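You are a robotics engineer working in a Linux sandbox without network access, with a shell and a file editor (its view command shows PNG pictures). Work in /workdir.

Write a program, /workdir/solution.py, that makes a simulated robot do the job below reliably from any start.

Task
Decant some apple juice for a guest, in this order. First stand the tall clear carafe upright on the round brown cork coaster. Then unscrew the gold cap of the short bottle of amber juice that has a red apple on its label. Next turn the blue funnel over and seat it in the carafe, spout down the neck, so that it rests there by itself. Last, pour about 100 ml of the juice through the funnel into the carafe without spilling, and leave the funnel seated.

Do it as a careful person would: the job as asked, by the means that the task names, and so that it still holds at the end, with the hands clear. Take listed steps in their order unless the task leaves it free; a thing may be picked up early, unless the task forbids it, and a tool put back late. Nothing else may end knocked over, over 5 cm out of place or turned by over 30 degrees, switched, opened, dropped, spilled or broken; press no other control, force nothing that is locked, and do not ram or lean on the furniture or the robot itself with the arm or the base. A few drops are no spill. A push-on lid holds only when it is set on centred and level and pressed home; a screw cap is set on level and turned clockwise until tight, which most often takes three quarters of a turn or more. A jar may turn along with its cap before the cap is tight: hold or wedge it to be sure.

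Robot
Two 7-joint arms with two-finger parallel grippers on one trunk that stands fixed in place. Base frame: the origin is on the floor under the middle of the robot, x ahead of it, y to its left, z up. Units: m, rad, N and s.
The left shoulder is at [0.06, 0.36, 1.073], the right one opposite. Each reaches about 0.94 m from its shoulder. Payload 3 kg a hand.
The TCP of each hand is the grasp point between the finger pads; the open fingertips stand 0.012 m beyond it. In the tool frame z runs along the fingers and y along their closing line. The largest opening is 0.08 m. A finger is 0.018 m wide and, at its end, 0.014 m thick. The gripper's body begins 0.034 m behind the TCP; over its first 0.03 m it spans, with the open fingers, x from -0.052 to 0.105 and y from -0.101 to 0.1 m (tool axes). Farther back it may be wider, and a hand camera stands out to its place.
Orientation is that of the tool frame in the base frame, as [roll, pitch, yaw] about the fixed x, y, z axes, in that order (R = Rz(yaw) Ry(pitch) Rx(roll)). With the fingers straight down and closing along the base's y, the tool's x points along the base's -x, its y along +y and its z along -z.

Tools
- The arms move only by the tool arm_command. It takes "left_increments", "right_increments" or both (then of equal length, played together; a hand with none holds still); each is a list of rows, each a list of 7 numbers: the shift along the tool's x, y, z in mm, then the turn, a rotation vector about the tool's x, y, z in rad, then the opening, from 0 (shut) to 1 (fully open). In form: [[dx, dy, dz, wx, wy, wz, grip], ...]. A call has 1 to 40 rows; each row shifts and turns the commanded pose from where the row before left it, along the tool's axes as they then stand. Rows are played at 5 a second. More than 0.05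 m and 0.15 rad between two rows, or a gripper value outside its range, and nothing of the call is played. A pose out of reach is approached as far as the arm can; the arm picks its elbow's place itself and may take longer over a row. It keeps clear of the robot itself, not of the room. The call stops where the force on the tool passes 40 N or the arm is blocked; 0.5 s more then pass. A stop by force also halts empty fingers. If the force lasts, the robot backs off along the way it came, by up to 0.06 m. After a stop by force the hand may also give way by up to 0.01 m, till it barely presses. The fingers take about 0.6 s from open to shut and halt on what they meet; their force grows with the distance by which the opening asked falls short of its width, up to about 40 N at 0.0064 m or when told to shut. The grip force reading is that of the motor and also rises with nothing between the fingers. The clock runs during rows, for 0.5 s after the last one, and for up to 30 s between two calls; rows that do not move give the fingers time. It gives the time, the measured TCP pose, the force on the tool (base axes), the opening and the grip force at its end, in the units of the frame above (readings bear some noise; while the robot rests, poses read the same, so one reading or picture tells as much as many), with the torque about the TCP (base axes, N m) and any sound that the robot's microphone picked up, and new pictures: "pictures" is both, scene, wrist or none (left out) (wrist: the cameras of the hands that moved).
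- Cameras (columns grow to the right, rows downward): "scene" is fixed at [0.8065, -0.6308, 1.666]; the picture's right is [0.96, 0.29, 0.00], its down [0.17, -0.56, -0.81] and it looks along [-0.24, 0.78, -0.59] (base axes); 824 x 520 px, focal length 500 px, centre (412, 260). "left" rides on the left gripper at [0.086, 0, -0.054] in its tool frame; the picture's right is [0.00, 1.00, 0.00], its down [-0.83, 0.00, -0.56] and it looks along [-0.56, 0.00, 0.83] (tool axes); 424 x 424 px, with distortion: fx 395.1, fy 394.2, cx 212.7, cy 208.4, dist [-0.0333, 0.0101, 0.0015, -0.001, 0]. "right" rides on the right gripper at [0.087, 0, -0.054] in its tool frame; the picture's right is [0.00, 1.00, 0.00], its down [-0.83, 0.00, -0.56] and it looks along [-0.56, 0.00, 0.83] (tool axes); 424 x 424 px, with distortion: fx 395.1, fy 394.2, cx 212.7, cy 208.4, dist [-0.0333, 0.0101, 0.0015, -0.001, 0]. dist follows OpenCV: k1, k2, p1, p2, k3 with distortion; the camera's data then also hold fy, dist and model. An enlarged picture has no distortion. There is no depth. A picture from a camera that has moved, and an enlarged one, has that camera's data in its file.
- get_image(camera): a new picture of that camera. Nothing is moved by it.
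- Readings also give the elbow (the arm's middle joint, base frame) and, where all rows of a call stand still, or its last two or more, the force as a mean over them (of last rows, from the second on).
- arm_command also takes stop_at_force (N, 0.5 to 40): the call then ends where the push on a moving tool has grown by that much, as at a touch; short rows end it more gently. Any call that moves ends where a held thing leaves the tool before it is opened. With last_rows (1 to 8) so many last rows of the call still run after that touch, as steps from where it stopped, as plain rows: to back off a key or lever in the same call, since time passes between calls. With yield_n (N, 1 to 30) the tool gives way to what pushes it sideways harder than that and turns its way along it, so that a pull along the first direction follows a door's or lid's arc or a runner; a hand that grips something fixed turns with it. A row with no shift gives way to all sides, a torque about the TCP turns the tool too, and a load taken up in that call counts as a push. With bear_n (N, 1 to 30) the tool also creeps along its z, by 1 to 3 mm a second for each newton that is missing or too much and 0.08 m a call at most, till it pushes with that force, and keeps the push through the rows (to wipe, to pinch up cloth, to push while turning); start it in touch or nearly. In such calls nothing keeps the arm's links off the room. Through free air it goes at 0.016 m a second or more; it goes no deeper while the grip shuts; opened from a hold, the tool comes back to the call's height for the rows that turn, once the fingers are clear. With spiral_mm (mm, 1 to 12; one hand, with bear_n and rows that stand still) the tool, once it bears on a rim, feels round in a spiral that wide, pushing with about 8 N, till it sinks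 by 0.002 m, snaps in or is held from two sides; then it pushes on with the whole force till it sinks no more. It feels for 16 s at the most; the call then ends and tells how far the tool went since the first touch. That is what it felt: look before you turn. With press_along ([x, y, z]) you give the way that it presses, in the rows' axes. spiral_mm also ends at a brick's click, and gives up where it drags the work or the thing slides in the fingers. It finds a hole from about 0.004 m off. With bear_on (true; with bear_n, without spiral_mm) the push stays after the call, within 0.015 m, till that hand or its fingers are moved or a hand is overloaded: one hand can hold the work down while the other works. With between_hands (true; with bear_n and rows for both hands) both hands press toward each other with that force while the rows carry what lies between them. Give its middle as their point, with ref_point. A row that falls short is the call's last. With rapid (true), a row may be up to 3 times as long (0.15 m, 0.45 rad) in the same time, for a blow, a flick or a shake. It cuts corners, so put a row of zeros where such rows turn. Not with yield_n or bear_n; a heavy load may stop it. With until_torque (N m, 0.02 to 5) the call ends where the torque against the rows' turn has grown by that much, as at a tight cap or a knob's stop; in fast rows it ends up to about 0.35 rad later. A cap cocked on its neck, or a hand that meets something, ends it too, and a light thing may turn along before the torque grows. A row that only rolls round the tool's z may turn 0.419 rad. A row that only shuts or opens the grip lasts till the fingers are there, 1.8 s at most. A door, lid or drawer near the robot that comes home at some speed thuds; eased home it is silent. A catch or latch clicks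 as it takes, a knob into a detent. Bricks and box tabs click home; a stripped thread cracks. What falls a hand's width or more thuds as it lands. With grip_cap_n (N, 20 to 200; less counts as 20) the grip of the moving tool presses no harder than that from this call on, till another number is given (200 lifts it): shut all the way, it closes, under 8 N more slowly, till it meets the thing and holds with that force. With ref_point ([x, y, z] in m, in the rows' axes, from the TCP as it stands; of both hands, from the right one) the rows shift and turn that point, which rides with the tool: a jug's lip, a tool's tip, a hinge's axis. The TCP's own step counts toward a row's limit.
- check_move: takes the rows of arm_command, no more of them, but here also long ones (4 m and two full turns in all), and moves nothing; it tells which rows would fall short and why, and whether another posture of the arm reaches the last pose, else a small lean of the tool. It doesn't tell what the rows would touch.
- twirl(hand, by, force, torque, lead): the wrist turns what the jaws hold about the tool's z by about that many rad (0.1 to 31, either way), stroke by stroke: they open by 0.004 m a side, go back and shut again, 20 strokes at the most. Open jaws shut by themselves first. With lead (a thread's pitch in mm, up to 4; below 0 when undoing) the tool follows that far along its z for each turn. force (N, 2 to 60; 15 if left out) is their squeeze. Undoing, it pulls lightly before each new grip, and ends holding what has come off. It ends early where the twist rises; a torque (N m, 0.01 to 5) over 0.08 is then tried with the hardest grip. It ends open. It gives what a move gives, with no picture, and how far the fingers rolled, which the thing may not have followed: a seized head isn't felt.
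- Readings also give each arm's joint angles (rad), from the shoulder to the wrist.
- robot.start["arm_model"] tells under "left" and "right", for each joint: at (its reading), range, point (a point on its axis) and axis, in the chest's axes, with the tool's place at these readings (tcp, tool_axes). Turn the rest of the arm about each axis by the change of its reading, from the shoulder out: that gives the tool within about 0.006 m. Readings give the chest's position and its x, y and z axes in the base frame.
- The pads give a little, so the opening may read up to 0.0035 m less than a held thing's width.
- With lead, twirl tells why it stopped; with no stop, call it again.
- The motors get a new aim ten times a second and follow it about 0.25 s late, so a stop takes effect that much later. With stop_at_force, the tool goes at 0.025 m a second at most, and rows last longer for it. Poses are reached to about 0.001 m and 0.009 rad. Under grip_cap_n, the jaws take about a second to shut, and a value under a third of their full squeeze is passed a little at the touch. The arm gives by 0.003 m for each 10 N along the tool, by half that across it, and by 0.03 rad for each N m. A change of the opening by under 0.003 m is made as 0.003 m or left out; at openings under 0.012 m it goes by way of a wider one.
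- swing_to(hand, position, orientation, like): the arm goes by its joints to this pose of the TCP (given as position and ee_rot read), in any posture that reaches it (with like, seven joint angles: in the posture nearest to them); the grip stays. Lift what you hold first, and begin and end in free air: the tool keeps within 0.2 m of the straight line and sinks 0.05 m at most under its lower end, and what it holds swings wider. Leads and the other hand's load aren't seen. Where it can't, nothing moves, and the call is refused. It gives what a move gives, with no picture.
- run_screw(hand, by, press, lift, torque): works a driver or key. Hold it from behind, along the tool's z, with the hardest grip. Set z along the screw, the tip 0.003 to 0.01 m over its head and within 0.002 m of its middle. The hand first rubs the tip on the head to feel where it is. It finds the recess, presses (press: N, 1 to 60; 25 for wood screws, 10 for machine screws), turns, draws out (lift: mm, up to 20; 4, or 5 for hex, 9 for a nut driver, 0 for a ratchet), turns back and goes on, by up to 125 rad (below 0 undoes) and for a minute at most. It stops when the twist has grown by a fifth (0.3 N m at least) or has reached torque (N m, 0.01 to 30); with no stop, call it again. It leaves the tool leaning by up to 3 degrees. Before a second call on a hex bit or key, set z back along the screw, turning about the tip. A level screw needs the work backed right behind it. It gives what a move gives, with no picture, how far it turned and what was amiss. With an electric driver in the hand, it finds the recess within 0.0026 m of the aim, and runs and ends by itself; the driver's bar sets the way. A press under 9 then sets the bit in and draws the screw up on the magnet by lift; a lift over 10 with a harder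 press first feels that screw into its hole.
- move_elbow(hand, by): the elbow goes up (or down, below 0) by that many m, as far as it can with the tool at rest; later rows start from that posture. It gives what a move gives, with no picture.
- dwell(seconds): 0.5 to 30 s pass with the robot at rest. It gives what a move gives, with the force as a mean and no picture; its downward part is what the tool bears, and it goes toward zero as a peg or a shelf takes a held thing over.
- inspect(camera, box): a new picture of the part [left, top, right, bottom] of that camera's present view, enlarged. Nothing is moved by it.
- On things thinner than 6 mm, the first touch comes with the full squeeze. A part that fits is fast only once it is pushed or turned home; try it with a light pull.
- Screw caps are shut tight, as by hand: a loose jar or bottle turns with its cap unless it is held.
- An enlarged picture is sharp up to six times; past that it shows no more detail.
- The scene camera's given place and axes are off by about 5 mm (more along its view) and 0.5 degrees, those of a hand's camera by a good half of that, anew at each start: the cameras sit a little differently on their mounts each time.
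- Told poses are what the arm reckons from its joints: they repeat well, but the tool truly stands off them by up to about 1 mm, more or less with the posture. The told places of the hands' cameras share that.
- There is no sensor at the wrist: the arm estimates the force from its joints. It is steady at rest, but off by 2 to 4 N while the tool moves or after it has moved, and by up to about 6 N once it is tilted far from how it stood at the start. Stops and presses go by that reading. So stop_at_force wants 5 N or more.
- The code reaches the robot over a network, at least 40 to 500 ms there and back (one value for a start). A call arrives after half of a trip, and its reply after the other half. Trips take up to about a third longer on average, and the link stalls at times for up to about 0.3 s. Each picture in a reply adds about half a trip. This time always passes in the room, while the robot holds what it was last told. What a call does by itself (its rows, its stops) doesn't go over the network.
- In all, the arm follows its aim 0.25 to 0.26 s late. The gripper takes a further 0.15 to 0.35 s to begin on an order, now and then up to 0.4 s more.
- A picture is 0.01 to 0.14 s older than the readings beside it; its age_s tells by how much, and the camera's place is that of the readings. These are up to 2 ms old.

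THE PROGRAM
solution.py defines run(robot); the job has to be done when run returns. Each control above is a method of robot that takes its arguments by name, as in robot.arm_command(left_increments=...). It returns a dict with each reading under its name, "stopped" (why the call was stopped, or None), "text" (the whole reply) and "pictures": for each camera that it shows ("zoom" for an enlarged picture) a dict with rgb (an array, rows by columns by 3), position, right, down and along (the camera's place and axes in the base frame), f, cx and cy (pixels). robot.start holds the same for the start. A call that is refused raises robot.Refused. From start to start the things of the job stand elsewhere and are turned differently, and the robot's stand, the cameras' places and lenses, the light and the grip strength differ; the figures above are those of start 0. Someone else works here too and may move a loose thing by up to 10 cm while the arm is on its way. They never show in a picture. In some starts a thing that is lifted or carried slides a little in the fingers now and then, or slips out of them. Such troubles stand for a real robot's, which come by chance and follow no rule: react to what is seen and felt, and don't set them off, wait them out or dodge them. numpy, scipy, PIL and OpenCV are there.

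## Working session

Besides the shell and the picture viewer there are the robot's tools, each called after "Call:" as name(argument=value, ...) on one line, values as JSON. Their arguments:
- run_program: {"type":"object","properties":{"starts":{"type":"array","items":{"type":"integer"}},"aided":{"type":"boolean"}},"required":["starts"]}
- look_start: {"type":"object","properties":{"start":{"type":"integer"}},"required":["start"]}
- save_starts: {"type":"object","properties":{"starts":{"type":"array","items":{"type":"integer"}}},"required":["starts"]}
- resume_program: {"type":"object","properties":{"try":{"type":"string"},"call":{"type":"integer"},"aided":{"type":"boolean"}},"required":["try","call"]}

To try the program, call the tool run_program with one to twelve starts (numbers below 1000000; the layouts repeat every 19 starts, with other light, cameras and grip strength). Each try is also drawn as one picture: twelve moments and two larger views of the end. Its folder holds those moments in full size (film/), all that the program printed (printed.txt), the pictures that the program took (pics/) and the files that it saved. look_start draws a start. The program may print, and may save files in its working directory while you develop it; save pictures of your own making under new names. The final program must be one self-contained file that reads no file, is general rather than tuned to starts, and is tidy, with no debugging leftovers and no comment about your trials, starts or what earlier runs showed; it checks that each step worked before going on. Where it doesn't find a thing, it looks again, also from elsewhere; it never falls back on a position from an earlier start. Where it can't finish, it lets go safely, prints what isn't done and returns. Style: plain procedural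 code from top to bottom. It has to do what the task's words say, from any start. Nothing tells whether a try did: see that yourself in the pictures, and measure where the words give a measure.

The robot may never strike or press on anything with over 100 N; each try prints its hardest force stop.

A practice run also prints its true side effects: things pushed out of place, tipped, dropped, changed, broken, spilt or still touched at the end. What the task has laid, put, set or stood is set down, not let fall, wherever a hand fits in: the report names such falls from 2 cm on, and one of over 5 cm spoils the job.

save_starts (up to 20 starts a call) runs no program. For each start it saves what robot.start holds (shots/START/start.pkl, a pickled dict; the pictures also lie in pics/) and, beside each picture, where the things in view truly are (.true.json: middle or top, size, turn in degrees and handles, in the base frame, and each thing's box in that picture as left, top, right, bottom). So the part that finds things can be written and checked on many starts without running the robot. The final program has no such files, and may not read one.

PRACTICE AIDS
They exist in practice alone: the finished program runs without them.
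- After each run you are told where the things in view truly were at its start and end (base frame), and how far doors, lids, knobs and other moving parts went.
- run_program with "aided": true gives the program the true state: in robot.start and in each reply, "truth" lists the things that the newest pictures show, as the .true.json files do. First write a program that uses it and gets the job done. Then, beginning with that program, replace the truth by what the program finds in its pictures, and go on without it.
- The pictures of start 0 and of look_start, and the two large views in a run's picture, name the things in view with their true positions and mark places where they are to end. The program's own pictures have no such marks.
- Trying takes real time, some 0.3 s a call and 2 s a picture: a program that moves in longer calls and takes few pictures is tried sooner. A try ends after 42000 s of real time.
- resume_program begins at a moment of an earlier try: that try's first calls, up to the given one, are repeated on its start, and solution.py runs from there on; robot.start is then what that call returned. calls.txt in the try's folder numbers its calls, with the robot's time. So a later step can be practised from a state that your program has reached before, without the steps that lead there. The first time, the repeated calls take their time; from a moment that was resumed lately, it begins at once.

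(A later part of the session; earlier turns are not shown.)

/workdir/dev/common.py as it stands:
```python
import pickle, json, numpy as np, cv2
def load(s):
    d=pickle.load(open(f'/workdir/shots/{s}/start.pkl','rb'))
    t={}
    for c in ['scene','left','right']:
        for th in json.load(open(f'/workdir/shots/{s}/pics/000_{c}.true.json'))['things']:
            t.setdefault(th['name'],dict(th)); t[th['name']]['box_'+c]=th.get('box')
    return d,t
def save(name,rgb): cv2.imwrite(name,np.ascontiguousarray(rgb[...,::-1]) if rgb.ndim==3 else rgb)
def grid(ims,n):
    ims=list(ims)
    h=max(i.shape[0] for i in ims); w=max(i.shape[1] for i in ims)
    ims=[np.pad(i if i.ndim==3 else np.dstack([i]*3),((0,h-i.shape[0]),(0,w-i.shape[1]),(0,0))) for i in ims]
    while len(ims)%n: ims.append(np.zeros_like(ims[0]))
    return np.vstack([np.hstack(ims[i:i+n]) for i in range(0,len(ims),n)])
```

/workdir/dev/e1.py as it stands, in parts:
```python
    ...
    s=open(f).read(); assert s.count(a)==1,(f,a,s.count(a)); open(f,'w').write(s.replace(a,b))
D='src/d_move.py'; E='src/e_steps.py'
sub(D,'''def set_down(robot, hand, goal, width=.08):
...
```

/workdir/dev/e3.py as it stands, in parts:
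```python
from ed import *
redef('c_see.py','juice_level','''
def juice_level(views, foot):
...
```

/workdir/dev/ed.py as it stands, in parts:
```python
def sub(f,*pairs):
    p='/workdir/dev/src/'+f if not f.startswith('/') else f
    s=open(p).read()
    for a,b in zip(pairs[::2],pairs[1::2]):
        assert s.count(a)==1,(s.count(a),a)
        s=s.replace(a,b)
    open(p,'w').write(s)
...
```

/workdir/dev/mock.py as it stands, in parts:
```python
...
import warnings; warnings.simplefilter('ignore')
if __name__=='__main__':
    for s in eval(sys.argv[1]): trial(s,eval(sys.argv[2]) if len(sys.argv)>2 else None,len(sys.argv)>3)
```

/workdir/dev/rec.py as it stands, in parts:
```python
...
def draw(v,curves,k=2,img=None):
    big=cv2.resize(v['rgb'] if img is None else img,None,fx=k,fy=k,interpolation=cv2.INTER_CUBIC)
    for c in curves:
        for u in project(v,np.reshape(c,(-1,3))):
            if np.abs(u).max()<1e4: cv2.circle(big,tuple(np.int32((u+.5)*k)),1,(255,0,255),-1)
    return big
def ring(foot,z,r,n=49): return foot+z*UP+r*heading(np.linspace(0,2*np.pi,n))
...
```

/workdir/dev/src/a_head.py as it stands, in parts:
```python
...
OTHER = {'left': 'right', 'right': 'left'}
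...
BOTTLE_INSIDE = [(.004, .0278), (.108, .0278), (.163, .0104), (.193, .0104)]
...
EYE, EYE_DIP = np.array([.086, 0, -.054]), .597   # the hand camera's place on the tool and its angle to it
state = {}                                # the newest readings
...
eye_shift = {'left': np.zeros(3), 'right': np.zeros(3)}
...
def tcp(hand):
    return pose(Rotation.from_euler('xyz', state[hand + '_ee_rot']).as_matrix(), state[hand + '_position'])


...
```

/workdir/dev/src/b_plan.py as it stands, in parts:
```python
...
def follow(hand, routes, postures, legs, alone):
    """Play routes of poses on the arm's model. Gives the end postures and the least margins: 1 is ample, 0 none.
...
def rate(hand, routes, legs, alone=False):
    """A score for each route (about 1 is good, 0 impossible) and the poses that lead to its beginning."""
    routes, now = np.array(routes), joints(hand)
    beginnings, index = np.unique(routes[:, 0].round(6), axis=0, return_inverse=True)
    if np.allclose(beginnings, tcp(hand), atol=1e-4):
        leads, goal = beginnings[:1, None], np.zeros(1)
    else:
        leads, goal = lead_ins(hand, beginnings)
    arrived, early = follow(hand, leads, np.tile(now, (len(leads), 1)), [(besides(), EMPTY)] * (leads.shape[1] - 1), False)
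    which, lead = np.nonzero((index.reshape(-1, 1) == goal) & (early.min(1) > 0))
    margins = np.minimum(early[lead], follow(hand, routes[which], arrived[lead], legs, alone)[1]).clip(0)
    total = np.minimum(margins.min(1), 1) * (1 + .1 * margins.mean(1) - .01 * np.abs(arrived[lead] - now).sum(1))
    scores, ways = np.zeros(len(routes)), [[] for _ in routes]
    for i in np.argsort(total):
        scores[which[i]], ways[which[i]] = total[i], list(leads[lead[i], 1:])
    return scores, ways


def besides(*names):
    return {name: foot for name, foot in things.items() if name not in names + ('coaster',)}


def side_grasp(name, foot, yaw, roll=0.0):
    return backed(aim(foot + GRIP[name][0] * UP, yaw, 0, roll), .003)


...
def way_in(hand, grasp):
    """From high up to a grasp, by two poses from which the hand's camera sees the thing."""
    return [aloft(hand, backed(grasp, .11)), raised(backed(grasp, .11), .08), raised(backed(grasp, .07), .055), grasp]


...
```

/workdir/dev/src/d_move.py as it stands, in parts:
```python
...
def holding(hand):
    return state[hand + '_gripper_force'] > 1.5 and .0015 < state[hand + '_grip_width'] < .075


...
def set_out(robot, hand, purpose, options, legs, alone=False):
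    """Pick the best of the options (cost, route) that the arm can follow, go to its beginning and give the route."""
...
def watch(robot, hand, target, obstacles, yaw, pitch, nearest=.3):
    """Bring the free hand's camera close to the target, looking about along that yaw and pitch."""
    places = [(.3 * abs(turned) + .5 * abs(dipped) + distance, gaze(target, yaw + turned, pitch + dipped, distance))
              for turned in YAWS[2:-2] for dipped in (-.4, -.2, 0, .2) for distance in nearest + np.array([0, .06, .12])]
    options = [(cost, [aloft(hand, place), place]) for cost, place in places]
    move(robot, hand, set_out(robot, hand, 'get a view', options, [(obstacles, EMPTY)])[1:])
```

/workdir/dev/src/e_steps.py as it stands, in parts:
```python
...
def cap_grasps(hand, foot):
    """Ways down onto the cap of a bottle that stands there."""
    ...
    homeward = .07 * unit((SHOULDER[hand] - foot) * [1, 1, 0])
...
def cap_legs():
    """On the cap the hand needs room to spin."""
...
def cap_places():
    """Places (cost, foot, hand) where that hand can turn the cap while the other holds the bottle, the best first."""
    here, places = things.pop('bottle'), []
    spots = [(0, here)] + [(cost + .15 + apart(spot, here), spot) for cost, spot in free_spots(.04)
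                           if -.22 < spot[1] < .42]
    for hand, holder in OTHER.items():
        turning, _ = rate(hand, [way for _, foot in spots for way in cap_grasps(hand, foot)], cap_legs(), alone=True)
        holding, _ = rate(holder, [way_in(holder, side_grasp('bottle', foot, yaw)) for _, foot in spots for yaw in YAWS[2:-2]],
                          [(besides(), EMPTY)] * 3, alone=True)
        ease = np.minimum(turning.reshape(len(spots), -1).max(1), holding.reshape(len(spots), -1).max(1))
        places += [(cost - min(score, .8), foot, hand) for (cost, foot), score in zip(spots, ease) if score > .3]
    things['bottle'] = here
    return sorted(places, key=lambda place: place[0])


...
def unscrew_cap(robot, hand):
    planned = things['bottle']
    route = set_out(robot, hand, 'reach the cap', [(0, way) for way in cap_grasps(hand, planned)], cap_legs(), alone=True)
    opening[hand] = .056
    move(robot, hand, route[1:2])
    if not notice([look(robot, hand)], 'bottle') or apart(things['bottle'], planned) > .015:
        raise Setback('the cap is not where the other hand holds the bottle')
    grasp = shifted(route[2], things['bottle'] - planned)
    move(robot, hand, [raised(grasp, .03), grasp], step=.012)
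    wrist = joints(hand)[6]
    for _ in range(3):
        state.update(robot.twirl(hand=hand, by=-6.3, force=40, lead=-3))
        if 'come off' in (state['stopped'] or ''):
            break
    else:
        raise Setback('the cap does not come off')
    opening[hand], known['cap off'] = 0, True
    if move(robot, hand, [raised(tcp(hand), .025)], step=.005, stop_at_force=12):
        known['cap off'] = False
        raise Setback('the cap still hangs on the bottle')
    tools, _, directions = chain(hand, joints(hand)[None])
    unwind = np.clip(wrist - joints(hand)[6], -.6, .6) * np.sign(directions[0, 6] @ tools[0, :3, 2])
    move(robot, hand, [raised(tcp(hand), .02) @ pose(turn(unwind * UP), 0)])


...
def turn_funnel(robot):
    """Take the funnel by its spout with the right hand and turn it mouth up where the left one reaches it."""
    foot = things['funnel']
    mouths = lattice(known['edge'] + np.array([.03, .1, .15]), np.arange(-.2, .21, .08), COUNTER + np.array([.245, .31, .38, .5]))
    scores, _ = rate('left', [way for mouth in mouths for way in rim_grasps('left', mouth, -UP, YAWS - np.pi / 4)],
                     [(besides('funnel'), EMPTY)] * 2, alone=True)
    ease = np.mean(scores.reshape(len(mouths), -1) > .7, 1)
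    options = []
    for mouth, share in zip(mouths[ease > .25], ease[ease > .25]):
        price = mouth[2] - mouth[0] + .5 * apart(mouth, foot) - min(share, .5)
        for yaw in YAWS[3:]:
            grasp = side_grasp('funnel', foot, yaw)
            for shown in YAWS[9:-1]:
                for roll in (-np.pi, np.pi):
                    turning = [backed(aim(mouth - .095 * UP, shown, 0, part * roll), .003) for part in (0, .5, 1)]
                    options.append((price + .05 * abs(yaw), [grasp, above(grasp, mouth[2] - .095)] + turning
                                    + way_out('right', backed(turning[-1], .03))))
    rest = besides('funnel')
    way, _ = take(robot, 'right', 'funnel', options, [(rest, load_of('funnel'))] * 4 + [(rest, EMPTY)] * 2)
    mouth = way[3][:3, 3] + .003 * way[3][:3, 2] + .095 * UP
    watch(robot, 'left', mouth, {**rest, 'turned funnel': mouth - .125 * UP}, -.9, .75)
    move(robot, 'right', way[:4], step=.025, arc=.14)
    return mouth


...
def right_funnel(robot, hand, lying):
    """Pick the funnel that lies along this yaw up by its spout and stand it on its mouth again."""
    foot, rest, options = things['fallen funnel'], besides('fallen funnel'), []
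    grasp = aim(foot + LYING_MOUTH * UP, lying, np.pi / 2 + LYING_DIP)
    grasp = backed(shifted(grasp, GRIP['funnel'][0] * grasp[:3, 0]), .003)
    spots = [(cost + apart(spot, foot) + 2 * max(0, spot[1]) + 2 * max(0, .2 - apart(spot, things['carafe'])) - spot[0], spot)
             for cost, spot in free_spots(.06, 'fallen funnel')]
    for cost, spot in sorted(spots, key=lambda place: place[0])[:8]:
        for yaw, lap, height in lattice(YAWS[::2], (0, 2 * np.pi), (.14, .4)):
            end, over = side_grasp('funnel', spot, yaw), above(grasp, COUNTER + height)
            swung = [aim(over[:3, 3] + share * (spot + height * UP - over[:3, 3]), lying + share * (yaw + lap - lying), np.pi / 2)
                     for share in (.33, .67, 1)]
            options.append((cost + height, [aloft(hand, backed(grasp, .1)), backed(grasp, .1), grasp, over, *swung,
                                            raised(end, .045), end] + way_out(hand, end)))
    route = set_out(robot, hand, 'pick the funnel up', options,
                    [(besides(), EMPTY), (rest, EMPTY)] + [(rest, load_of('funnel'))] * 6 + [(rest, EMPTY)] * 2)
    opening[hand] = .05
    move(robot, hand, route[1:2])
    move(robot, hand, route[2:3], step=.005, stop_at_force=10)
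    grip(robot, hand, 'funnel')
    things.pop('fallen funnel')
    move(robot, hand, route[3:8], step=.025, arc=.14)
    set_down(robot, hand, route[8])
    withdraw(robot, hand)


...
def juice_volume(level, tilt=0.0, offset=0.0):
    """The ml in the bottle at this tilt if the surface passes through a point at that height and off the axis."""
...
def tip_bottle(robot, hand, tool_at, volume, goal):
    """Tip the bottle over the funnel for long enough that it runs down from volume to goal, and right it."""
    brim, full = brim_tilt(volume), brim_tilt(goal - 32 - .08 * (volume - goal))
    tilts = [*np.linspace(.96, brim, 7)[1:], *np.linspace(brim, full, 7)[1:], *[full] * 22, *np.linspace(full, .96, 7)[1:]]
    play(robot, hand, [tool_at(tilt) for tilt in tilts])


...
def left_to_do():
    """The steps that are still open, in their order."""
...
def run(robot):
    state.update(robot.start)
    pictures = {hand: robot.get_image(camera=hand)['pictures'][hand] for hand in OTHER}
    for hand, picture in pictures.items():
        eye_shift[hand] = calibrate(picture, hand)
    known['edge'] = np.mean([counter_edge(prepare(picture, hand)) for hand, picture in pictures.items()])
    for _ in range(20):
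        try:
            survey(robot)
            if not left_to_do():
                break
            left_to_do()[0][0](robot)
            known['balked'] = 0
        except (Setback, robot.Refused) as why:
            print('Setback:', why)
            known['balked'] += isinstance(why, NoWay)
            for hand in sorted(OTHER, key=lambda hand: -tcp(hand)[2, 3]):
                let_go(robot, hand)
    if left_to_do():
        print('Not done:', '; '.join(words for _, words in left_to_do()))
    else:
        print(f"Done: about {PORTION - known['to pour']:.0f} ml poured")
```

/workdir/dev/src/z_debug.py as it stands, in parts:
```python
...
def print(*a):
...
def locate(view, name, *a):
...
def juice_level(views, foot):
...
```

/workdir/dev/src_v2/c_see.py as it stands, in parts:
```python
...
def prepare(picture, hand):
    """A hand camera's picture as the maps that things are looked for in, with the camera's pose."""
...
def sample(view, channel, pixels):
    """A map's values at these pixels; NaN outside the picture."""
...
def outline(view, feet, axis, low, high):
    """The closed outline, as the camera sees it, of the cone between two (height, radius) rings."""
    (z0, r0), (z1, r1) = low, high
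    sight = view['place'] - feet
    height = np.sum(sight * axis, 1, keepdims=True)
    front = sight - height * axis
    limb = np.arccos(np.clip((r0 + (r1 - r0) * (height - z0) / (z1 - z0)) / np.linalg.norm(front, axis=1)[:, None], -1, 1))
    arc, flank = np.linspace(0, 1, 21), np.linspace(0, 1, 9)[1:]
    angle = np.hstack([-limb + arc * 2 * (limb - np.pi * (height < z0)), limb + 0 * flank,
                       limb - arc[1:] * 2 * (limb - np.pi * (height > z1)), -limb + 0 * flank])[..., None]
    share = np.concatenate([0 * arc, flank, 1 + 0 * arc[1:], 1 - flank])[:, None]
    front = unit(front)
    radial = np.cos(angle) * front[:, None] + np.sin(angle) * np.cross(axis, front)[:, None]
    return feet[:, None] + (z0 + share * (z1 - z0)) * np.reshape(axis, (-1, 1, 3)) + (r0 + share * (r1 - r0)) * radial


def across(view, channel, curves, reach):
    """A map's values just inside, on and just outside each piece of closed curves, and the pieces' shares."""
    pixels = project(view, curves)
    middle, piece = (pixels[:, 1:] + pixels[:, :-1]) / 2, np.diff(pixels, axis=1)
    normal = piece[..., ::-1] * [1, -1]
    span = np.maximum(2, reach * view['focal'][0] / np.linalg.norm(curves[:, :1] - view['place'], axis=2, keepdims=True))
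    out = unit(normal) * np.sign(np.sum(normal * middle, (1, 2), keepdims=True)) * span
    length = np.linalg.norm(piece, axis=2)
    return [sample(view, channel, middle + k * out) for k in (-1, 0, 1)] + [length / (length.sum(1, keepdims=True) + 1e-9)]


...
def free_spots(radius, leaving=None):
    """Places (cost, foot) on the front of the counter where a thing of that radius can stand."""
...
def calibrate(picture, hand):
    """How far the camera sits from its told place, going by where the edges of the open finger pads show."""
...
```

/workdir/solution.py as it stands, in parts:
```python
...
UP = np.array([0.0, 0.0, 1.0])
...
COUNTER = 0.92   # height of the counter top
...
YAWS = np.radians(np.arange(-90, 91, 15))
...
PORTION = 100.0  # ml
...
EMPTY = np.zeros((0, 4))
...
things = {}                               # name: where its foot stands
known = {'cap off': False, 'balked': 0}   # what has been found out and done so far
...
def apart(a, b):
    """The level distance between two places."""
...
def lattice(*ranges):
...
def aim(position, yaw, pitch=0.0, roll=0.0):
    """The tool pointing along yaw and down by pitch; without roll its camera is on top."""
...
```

```bash
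cd /workdir/dev; python - <<'E'
from ed import *
sub('b_plan.py',
"""    arrived, early = follow(hand, leads, np.tile(now, (len(leads), 1)), [(besides(), EMPTY)] * (leads.shape[1] - 1), False)
""","""    lead_legs = [(besides(), EMPTY)] * (leads.shape[1] - 1)
    arrived, early = follow(hand, leads, np.tile(now, (len(leads), 1)), lead_legs, False)
""")
sub('c_see.py',
"""    limb = np.arccos(np.clip((r0 + (r1 - r0) * (height - z0) / (z1 - z0)) / np.linalg.norm(front, axis=1)[:, None], -1, 1))
""","""    radius = r0 + (r1 - r0) * (height - z0) / (z1 - z0)
    limb = np.arccos(np.clip(radius / np.linalg.norm(front, axis=1)[:, None], -1, 1))
""",
"""    span = np.maximum(2, reach * view['focal'][0] / np.linalg.norm(curves[:, :1] - view['place'], axis=2, keepdims=True))
""","""    distance = np.linalg.norm(curves[:, :1] - view['place'], axis=2, keepdims=True)
    span = np.maximum(2, reach * view['focal'][0] / distance)
""")
sub('d_move.py',
"""              for turned in YAWS[2:-2] for dipped in (-.4, -.2, 0, .2) for distance in nearest + np.array([0, .06, .12])]
""","""              for turned, dipped, distance in lattice(YAWS[2:-2], (-.4, -.2, 0, .2), nearest + np.array([0, .06, .12]))]
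""")
sub('e_steps.py',
"""        holding, _ = rate(holder, [way_in(holder, side_grasp('bottle', foot, yaw)) for _, foot in spots for yaw in YAWS[2:-2]],
                          [(besides(), EMPTY)] * 3, alone=True)
        ease = np.minimum(turning.reshape(len(spots), -1).max(1), holding.reshape(len(spots), -1).max(1))
""","""        ways = [way_in(holder, side_grasp('bottle', foot, yaw)) for _, foot in spots for yaw in YAWS[2:-2]]
        steadying, _ = rate(holder, ways, [(besides(), EMPTY)] * 3, alone=True)
        ease = np.minimum(turning.reshape(len(spots), -1).max(1), steadying.reshape(len(spots), -1).max(1))
""",
"""    foot = things['funnel']
    mouths = lattice(known['edge'] + np.array([.03, .1, .15]), np.arange(-.2, .21, .08), COUNTER + np.array([.245, .31, .38, .5]))
""","""    foot = things['funnel']
    mouths = lattice((.03, .1, .15), np.arange(-.2, .21, .08), (.245, .31, .38, .5)) + [known['edge'], 0, COUNTER]
""",
"""    route = set_out(robot, hand, 'reach the cap', [(0, way) for way in cap_grasps(hand, planned)], cap_legs(), alone=True)
""","""    options = [(0, way) for way in cap_grasps(hand, planned)]
    route = set_out(robot, hand, 'reach the cap', options, cap_legs(), alone=True)
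""",
"""    spots = [(cost + apart(spot, foot) + 2 * max(0, spot[1]) + 2 * max(0, .2 - apart(spot, things['carafe'])) - spot[0], spot)
             for cost, spot in free_spots(.06, 'fallen funnel')]
""","""    spots = [(cost + apart(spot, foot) + 2 * max(0, spot[1]) + 2 * max(0, .2 - apart(spot, things['carafe']))
              - spot[0], spot) for cost, spot in free_spots(.06, 'fallen funnel')]
""",
"""            swung = [aim(over[:3, 3] + share * (spot + height * UP - over[:3, 3]), lying + share * (yaw + lap - lying), np.pi / 2)
                     for share in (.33, .67, 1)]
""","""            shift, twist = spot + height * UP - over[:3, 3], yaw + lap - lying
            swung = [aim(over[:3, 3] + share * shift, lying + share * twist, np.pi / 2) for share in (.33, .67, 1)]
""",
"""    tilts = [*np.linspace(.96, brim, 7)[1:], *np.linspace(brim, full, 7)[1:], *[full] * 22, *np.linspace(full, .96, 7)[1:]]
""","""    tilts = np.interp(np.arange(1, 41), [0, 6, 12, 34, 40], [.96, brim, full, full, .96])
""",
"""            if not left_to_do():
                break
""","""            if not left_to_do():
                print(f"Done: about {PORTION - known['to pour']:.0f} ml poured")
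                return
""",
"""    if left_to_do():
        print('Not done:', '; '.join(words for _, words in left_to_do()))
    else:
        print(f"Done: about {PORTION - known['to pour']:.0f} ml poured")
""","""    print('Not done:', '; '.join(words for _, words in left_to_do()) or 'check the result')
""")
E
./build.sh final; awk 'length>120' ../solution.py | wc -l
python - <<'E'
import ast,re
s=open('/workdir/solution.py').read(); t=ast.parse(s)
names=[n.name for n in t.body if isinstance(n,(ast.FunctionDef,ast.ClassDef))]+[x.id for n in t.body if isinstance(n,ast.Assign) for tt in n.targets for x in ast.walk(tt) if isinstance(x,ast.Name)]
print([n for n in names if len(re.findall(r'\b'+n+r'\b',s))<2])
for f in t.body:
    if isinstance(f,ast.FunctionDef):
        used={x.id for x in ast.walk(f) if isinstance(x,ast.Name) and isinstance(x.ctx,ast.Load)}
        st={x.id for x in ast.walk(f) if isinstance(x,ast.Name) and isinstance(x.ctx,ast.Store)}|{a.arg for a in f.args.args}
        if st-used-{'_'}: print(f.name,st-used-{'_'})
E
grep -n "side_grasp(.*,.*,.*,.*)" ../solution.py | cut -c1-150; bash mall.sh | cut -c1-120
```

```text
1241 ../solution.py
1
['run']
300:def side_grasp(name, foot, yaw, roll=0.0):
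797:               for cost, way in transfers(hand, name, side_grasp(name, things[name], yaw), foot)]
924:    take(robot, OTHER[hand], 'bottle', [(0, [side_grasp('bottle', things['bottle'], yaw)]) for yaw in YAWS], [])
1072:            end, over = side_grasp('funnel', spot, yaw), above(grasp, COUNTER + height)
1171:    grasp, views = side_grasp('bottle', things['bottle'], np.arctan2(*tcp(hand)[1::-1, 2])), []
0 None 30s car 0.14 c0.05 | bot 0.10 c0.08 | lT[0.7 0.3] | ** Done: about 100 ml poured
1 None 33s r:take the carafe/11=0.36 room | car 0.21 c0.28 | r:carry the carafe/8=0.38 room | bot 0.09 c0.05 | lT[ 0.6  
2 None 35s car 0.19 c0.06 | bot 0.10 c0.06 | lT[0.74 0.25] | ** Done: about 100 ml poured
3 None 34s car 0.18 c0.05 | bot 0.16 c0.08 | r:take the bottle/4=0.45 other | lT[0.64 0.35] | ** Done: about 100 ml pour
4 None 37s car 0.21 c0.05 | bot 0.06 c0.07 | lT[0.64 0.35] | ** Done: about 100 ml poured
5 None 31s car 0.14 c0.05 | bot 0.14 c0.10 | lT[0.6  0.25] | ** Done: about 100 ml poured
6 None 37s car 0.20 c0.05 | bot 0.16 c0.07 | lT[0.7 0.3] | ** Done: about 100 ml poured
7 None 33s car 0.19 c0.05 | bot 0.14 c0.07 | lT[0.64 0.25] | ** Done: about 100 ml poured
8 None 22s car 0.18 c0.06 | lT[0.7  0.13] | ** Done: about 100 ml poured
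9 None 22s car 0.15 c0.07 | lT[0.7  0.24] | ** Done: about 100 ml poured
10 None 30s car 0.32 c0.08 | l:take the bottle/11=0.39 joint | bot 0.40 c0.61 | l:carry the bottle/8=0.41 joint | lT[0.6
11 None 32s car 0.20 c0.05 | bot 0.02 c0.08 | r:take the bottle/4=0.45 other | lT[0.64 0.35] | ** Done: about 100 ml pou
12 None 25s car 0.20 c0.09 | lT[0.56 0.04] | ** Done: about 100 ml poured
13 None 24s car 0.17 c0.06 | lT[0.68 0.19] | ** Done: about 100 ml poured
14 None 26s car 0.17 c0.05 | lT[0.67 0.19] | ** Done: about 100 ml poured
15 None 37s car 0.18 c0.06 | bot 0.14 c0.07 | lT[0.74 0.25] | ** Done: about 100 ml poured
16 None 24s car 0.19 c0.05 | lT[0.68 0.28] | ** Done: about 100 ml poured
17 None 30s car 0.22 c0.11 | bot 0.29 c0.11 | lT[ 0.64 -0.05] | ** Done: about 100 ml poured
18 None 32s car 0.16 c0.05 | bot 0.04 c0.07 | lT[0.64 0.35] | ** Done: about 100 ml poured
```

```bash
cd /workdir/dev; python - <<'E'
from ed import *
sub('b_plan.py',"def side_grasp(name, foot, yaw, roll=0.0):","def side_grasp(name, foot, yaw):","* UP, yaw, 0, roll), .003)","* UP, yaw), .003)")
sub('c_see.py',"""    return [sample(view, channel, middle + k * out) for k in (-1, 0, 1)] + [length / (length.sum(1, keepdims=True) + 1e-9)]
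""","""    share = length / (length.sum(1, keepdims=True) + 1e-9)
    return [sample(view, channel, middle + k * out) for k in (-1, 0, 1)] + [share]
""")
E
./build.sh final; awk 'length>120' ../solution.py | wc -l; cp ../solution.py final_v1.py
```

```text
1242 ../solution.py
0
```

Call:
run_program(starts=[207,208,209,210,211,212,213,214,215,216,217,218])

```text
start 207: the program ran to its end; ended at 418 s after 198 calls; force stops 0; side effects: none; picture: runs/039_start207/film.png
truly, at the start (base frame, m): carafe middle [0.645, -0.03, 1.045], turned -90.0 degrees; coaster middle [0.729, 0.178, 0.923], turned 96.0 degrees; apple juice bottle middle [0.617, 0.243, 1.016], turned -94.0 degrees; funnel middle [0.765, -0.16, 0.982], turned -90.0 degrees; apple juice bottle cap middle [0.617, 0.243, 1.106], turned -94.0 degrees
truly, at the end (base frame, m): carafe middle [0.727, 0.174, 1.051], turned -67.0 degrees; coaster middle [0.729, 0.178, 0.923], turned 96.0 degrees; apple juice bottle middle [0.639, -0.049, 1.016], turned -120.0 degrees; funnel middle [0.718, 0.165, 1.154], turned -136.0 degrees
Done: about 108 ml poured

start 208: the program ran to its end; ended at 374 s after 169 calls; force stops 0; side effects: none; picture: runs/039_start208/film.png
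truly, at the start (base frame, m): carafe middle [0.545, -0.03, 1.045], turned -90.0 degrees; coaster middle [0.701, 0.015, 0.923], turned -23.0 degrees; apple juice bottle middle [0.604, 0.353, 1.016], turned -103.0 degrees; funnel middle [0.665, -0.16, 0.982], turned -90.0 degrees; apple juice bottle cap middle [0.604, 0.353, 1.106], turned -103.0 degrees
truly, at the end (base frame, m): carafe middle [0.7, 0.014, 1.051], turned -90.0 degrees; coaster middle [0.701, 0.015, 0.923], turned -23.0 degrees; apple juice bottle middle [0.606, 0.349, 1.017], turned -100.0 degrees; funnel middle [0.691, 0.009, 1.153], turned -151.0 degrees
Done: about 101 ml poured

start 209: the program ran to its end; ended at 403 s after 189 calls; force stops 0; side effects: none; picture: runs/039_start209/film.png
truly, at the start (base frame, m): carafe middle [0.645, -0.03, 1.045], turned -90.0 degrees; coaster middle [0.729, 0.086, 0.923], turned -177.0 degrees; apple juice bottle middle [0.795, 0.304, 1.016], turned -71.0 degrees; funnel middle [0.765, -0.16, 0.982], turned -90.0 degrees
truly, at the end (base frame, m): carafe middle [0.728, 0.086, 1.051], turned -94.0 degrees; coaster middle [0.729, 0.086, 0.923], turned -177.0 degrees; apple juice bottle middle [0.696, 0.295, 1.016], turned -69.0 degrees; funnel middle [0.719, 0.079, 1.154], turned -151.0 degrees
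Setback: stopped in row 15 (left hand): the held thing left the tool; the commanded pose is now the measured one
Done: about 104 ml poured

start 210: the program ran to its end; ended at 472 s after 192 calls; force stops 0; side effects: none; picture: runs/039_start210/film.png
truly, at the start (base frame, m): carafe middle [0.595, -0.08, 1.045], turned -90.0 degrees; coaster middle [0.749, 0.059, 0.923], turned 171.0 degrees; apple juice bottle middle [0.622, 0.033, 1.016], turned 59.0 degrees; funnel middle [0.715, -0.21, 0.982], turned -90.0 degrees
truly, at the end (base frame, m): carafe middle [0.748, 0.056, 1.051], turned -50.0 degrees; coaster middle [0.749, 0.059, 0.923], turned 171.0 degrees; apple juice bottle middle [0.589, -0.061, 1.016], turned 59.0 degrees; funnel middle [0.738, 0.051, 1.154], turned -165.0 degrees
Done: about 92 ml poured

start 211: the program ran to its end; ended at 448 s after 201 calls; force stops 0; side effects: none; picture: runs/039_start211/film.png
truly, at the start (base frame, m): carafe middle [0.645, -0.13, 1.045], turned -90.0 degrees; coaster middle [0.815, -0.045, 0.923], turned 128.0 degrees; apple juice bottle middle [0.84, 0.252, 1.016], turned 165.0 degrees; funnel middle [0.765, -0.26, 0.982], turned -90.0 degrees
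truly, at the end (base frame, m): carafe middle [0.815, -0.043, 1.051], turned -90.0 degrees; coaster middle [0.815, -0.045, 0.923], turned 128.0 degrees; apple juice bottle middle [0.74, 0.248, 1.016], turned 165.0 degrees; funnel middle [0.806, -0.053, 1.154], turned -134.0 degrees
Done: about 102 ml poured

start 212: the program ran to its end; ended at 495 s after 195 calls; force stops 0; side effects: none; picture: runs/039_start212/film.png
truly, at the start (base frame, m): carafe middle [0.595, -0.03, 1.045], turned -90.0 degrees; coaster middle [0.67, 0.136, 0.923], turned 145.0 degrees; apple juice bottle middle [0.727, 0.484, 1.016], turned 9.0 degrees; funnel middle [0.715, -0.16, 0.982], turned -90.0 degrees
truly, at the end (base frame, m): carafe middle [0.668, 0.134, 1.051], turned -90.0 degrees; coaster middle [0.67, 0.136, 0.923], turned 145.0 degrees; apple juice bottle middle [0.642, 0.353, 1.016], turned -14.0 degrees; funnel middle [0.659, 0.135, 1.153], turned -178.0 degrees
Done: about 98 ml poured

start 213: the program ran to its end; ended at 491 s after 192 calls; force stops 0; side effects: none; picture: runs/039_start213/film.png
truly, at the start (base frame, m): carafe middle [0.545, -0.13, 1.045], turned -90.0 degrees; coaster middle [0.677, 0.039, 0.923], turned 136.0 degrees; apple juice bottle middle [0.697, 0.367, 1.016], turned -153.0 degrees; funnel middle [0.665, -0.26, 0.982], turned -90.0 degrees
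truly, at the end (base frame, m): carafe middle [0.672, 0.039, 1.051], turned -70.0 degrees; coaster middle [0.677, 0.039, 0.923], turned 136.0 degrees; apple juice bottle middle [0.643, 0.299, 1.016], turned -174.0 degrees; funnel middle [0.661, 0.036, 1.154], turned -167.0 degrees
Done: about 107 ml poured

start 214: the program ran to its end; ended at 413 s after 193 calls; force stops 0; side effects: none; picture: runs/039_start214/film.png
truly, at the start (base frame, m): carafe middle [0.545, -0.08, 1.045], turned -90.0 degrees; coaster middle [0.591, 0.049, 0.923], turned 177.0 degrees; apple juice bottle middle [0.692, 0.146, 1.016], turned 169.0 degrees; funnel middle [0.665, -0.21, 0.982], turned -90.0 degrees; apple juice bottle cap middle [0.692, 0.146, 1.106], turned 169.0 degrees
truly, at the end (base frame, m): carafe middle [0.588, 0.049, 1.051], turned -90.0 degrees; coaster middle [0.591, 0.049, 0.923], turned 177.0 degrees; apple juice bottle middle [0.643, 0.249, 1.016], turned -170.0 degrees; funnel middle [0.58, 0.046, 1.153], turned -150.0 degrees
Done: about 96 ml poured

start 215: the program ran to its end; ended at 467 s after 195 calls; force stops 0; side effects: none; picture: runs/039_start215/film.png
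truly, at the start (base frame, m): carafe middle [0.645, -0.03, 1.045], turned -90.0 degrees; coaster middle [0.826, 0.065, 0.923], turned -140.0 degrees; apple juice bottle middle [0.64, 0.451, 1.016], turned 69.0 degrees; funnel middle [0.765, -0.16, 0.982], turned -90.0 degrees
truly, at the end (base frame, m): carafe middle [0.827, 0.064, 1.051], turned -90.0 degrees; coaster middle [0.826, 0.065, 0.923], turned -140.0 degrees; apple juice bottle middle [0.691, 0.297, 1.016], turned 30.0 degrees; funnel middle [0.82, 0.054, 1.154], turned -136.0 degrees
Done: about 124 ml poured

start 216: the program ran to its end; ended at 569 s after 242 calls; force stops 0; side effects: none; picture: runs/039_start216/film.png
truly, at the start (base frame, m): carafe middle [0.595, -0.03, 1.045], turned -90.0 degrees; coaster middle [0.734, 0.095, 0.923], turned -53.0 degrees; apple juice bottle middle [0.579, 0.377, 1.016], turned 30.0 degrees; funnel middle [0.715, -0.16, 0.982], turned -90.0 degrees
truly, at the end (base frame, m): carafe middle [0.731, 0.095, 1.051], turned -93.0 degrees; coaster middle [0.734, 0.095, 0.923], turned -53.0 degrees; apple juice bottle middle [0.637, 0.3, 1.016], turned -14.0 degrees; funnel middle [0.72, 0.094, 1.154], turned 180.0 degrees
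Setback: stopped in row 15 (left hand): the held thing left the tool; the commanded pose is now the measured one
Setback: stopped in row 3 (right hand): the held thing left the tool; the commanded pose is now the measured one
Setback: stopped in row 3 (right hand): the held thing left the tool; the commanded pose is now the measured one
Done: about 104 ml poured

start 217: the program ran to its end; ended at 525 s after 233 calls; force stops 0; side effects: none; picture: runs/039_start217/film.png
truly, at the start (base frame, m): carafe middle [0.595, -0.13, 1.045], turned -90.0 degrees; coaster middle [0.775, -0.09, 0.923], turned -47.0 degrees; apple juice bottle middle [0.701, 0.133, 1.016], turned -2.0 degrees; funnel middle [0.715, -0.26, 0.982], turned -90.0 degrees; apple juice bottle cap middle [0.701, 0.133, 1.106], turned -2.0 degrees
truly, at the end (base frame, m): carafe middle [0.774, -0.09, 1.051], turned -72.0 degrees; coaster middle [0.775, -0.09, 0.923], turned -47.0 degrees; apple juice bottle middle [0.699, 0.132, 1.016], turned -1.0 degrees; funnel middle [0.767, -0.098, 1.153], turned -132.0 degrees
Setback: stopped in row 5 (left hand): the held thing left the tool; the commanded pose is now the measured one
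Done: about 98 ml poured

start 218: the program ran to its end; ended at 377 s after 166 calls; force stops 0; side effects: none; picture: runs/039_start218/film.png
truly, at the start (base frame, m): carafe middle [0.595, -0.08, 1.045], turned -90.0 degrees; coaster middle [0.738, -0.042, 0.923], turned -42.0 degrees; apple juice bottle middle [0.697, 0.244, 1.016], turned -51.0 degrees; funnel middle [0.715, -0.21, 0.982], turned -90.0 degrees; apple juice bottle cap middle [0.697, 0.244, 1.106], turned -51.0 degrees
truly, at the end (base frame, m): carafe middle [0.737, -0.042, 1.051], turned -90.0 degrees; coaster middle [0.738, -0.042, 0.923], turned -42.0 degrees; apple juice bottle middle [0.691, 0.256, 1.016], turned -57.0 degrees; funnel middle [0.728, -0.048, 1.154], turned -151.0 degrees
Done: about 104 ml poured
```

```bash
cd /workdir; ls runs/039_start215 runs/039_start215/film; ls runs/039_start215/pics | tail -24; cat runs/039_start215/pics/$(ls runs/039_start215/pics | grep json | tail -1); ls dev
```

```text
runs/039_start215:
calls.txt
film
film.png
pics
printed.txt
solution.py

runs/039_start215/film:
00_0s.png
01_22s.png
02_49s.png
03_66s.png
04_103s.png
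05_130s.png
06_159s.png
07_232s.png
08_276s.png
09_324s.png
10_406s.png
11_467s.png
188_left.json
188_left.png
189_right.json
189_right.png
194_right.json
194_right.png
198_left.json
198_left.png
200_left.json
200_left.png
202_left.json
202_left.png
207_right.json
207_right.png
209_right.json
209_right.png
224_left.json
224_left.png
226_left.json
226_left.png
230_left.json
230_left.png
231_right.json
231_right.png
{"position": [0.3766, -0.3087, 1.4889], "right": [-0.5215, 0.8533, 0.0006], "down": [0.5824, 0.3554, 0.731], "along": [0.6236, 0.3816, -0.6823], "f": 395.1, "cx": 212.7, "cy": 208.4, "fy": 394.2, "dist": [-0.0333, 0.0101, 0.0015, -0.001, 0], "model": "radial", "age_s": 0.034}U.pkl
base.py
build.sh
cling.py
close.pkl
common.py
drop.py
e1.py
e2.py
e3.py
e4.py
ed.py
feat0.pkl
feat1.pkl
final_v1.py
fing.py
fing0.npy
fing1.npy
fing2.py
lev.pkl
m.png
mall.sh
mkres.py
mock.py
mont.py
moved.py
o.png
o1.txt
o2.txt
plan.py
prof.py
r1.py
r2.py
r3.py
rec.py
rel2.py
relf.py
res.py
sc0.png
sc12.png
sc16.png
sc4.png
sc8.png
sl.sh
src
src_v1
src_v2
steps0.py
steps1.py
steps2.py
steps3.py
steps3a.py
t1.py
t10.py
t11.py
t12.py
t13.py
t2.py
t20.py
t21.py
t22.py
t23.py
t24.py
t25.py
t26.py
t27.py
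t28.py
t29.py
t3.py
t30.py
t4.py
t40.py
t5.py
t6.py
t7.py
t8.py
t9.py
t_cal.py
t_see.py
t_sw.py
v1.py
w.png
x.py
z.png
```

View /workdir/runs/039_start215/film.png

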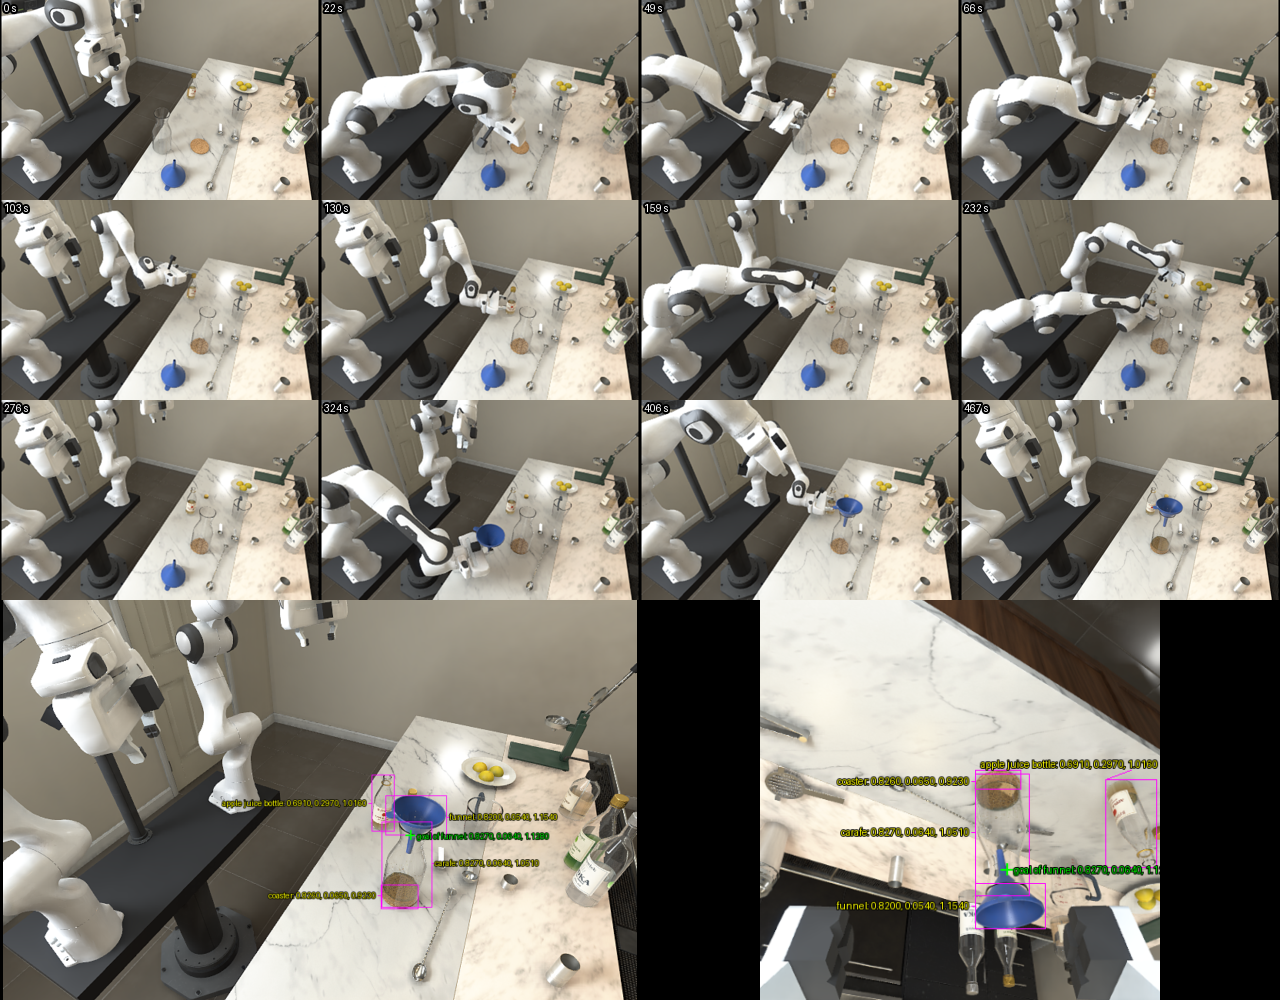

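```bash
cd /workdir/dev; cat > lv.py <<'E'
from rec import *
import json, os
from PIL import Image
def load(f):
    j=json.load(open(f[:-4]+'.json')); p={k:(np.array(v) if isinstance(v,list) else v) for k,v in j.items()}; p['rgb']=np.array(Image.open(f).convert('RGB'))
    hand='left' if 'left' in f else 'right'
    cam=np.column_stack([p['right'],p['down'],p['along']]); ct=np.column_stack([[0,1,0],[-np.cos(EYE_DIP),0,-np.sin(EYE_DIP)],[-np.sin(EYE_DIP),0,np.cos(EYE_DIP)]])
    Rm=Rotation.from_matrix(cam@ct.T); state[hand+'_ee_rot']=Rm.as_euler('xyz'); state[hand+'_position']=p['position']-Rm.as_matrix()@EYE
    return p,hand
def view_of(f):
    p,hand=load(f); v=prepare(p,hand); v['rgb']=cv2.undistort(p['rgb'],np.array([[p['f'],0,p['cx']],[0,p['fy'],p['cy']],[0,0,1]]),p['dist']); v['tool']=tcp(hand); v['f']=f
    return v
def level_pairs(d):
    fs=sorted([f for f in glob.glob(d+'/pics/*.png') if 'scene' not in f],key=lambda f:int(os.path.basename(f).split('_')[0]))
    for h in OTHER:
        p,_=load([f for f in fs if h in f][0]); eye_shift[h]=np.zeros(3); eye_shift[h]=calibrate(p,h)
    low=[i for i,f in enumerate(fs) if json.load(open(f[:-4]+'.json'))['position'][2]<1.2 and i>len(fs)-14]
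    known['cap off']=True; out=[]
    for pair,k in ((low[-4:-2],1),(low[-2:],0)):
        vs=[view_of(fs[i]) for i in pair]; t=vs[k]['tool']
        foot,_=locate(vs[k],'bottle',t[:3,3]+.073*t[:3,2],COUNTER); out.append((vs,foot,juice_level(vs,foot)))
    return out
if __name__=='__main__':
    import warnings; warnings.simplefilter('ignore')
    rows=[]
    for s in sys.argv[3:]:
        ims=[]; vol=[]
        for vs,foot,l in level_pairs(f'/workdir/runs/{int(sys.argv[1]):03d}_start{s}'):
            vol.append(juice_volume(l)); print(s,[os.path.basename(v['f']) for v in vs],round(l,4),[round(juice_level([v],foot),4) for v in vs],round(vol[-1]))
            for v in vs:
                im=draw(v,[ring(foot,l,np.interp(l,*np.transpose(BOTTLE_INSIDE)),25)],k=2)[200:,270:590].copy()
                cv2.putText(im,f'{s} {vol[-1]:.0f}',(5,30),0,1,(255,0,0),2); ims.append(cv2.resize(im,None,fx=float(sys.argv[2]),fy=float(sys.argv[2]),interpolation=cv2.INTER_AREA))
        rows.append(np.hstack(ims)); print('  poured',round(vol[0]-vol[1]))
    n=int(round(1/float(sys.argv[2]))); rows+=[0*rows[0]]*(-len(rows)%n)
    Image.fromarray(np.vstack([np.hstack(rows[i:i+n]) for i in range(0,len(rows),n)])).save('/tmp/lv.png')
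E
python lv.py 39 1 215 210
```

```text
215 ['200_left.png', '202_left.png'] 0.0815 [np.float64(0.082), np.float64(0.081)] 188
215 ['224_left.png', '226_left.png'] 0.032 [np.float64(0.031), np.float64(0.032)] 68
  poured 120
210 ['197_right.png', '199_right.png'] 0.1085 [np.float64(0.1085), np.float64(0.1085)] 254
210 ['221_right.png', '223_right.png'] 0.07 [np.float64(0.0705), np.float64(0.0695)] 160
  poured 93
```

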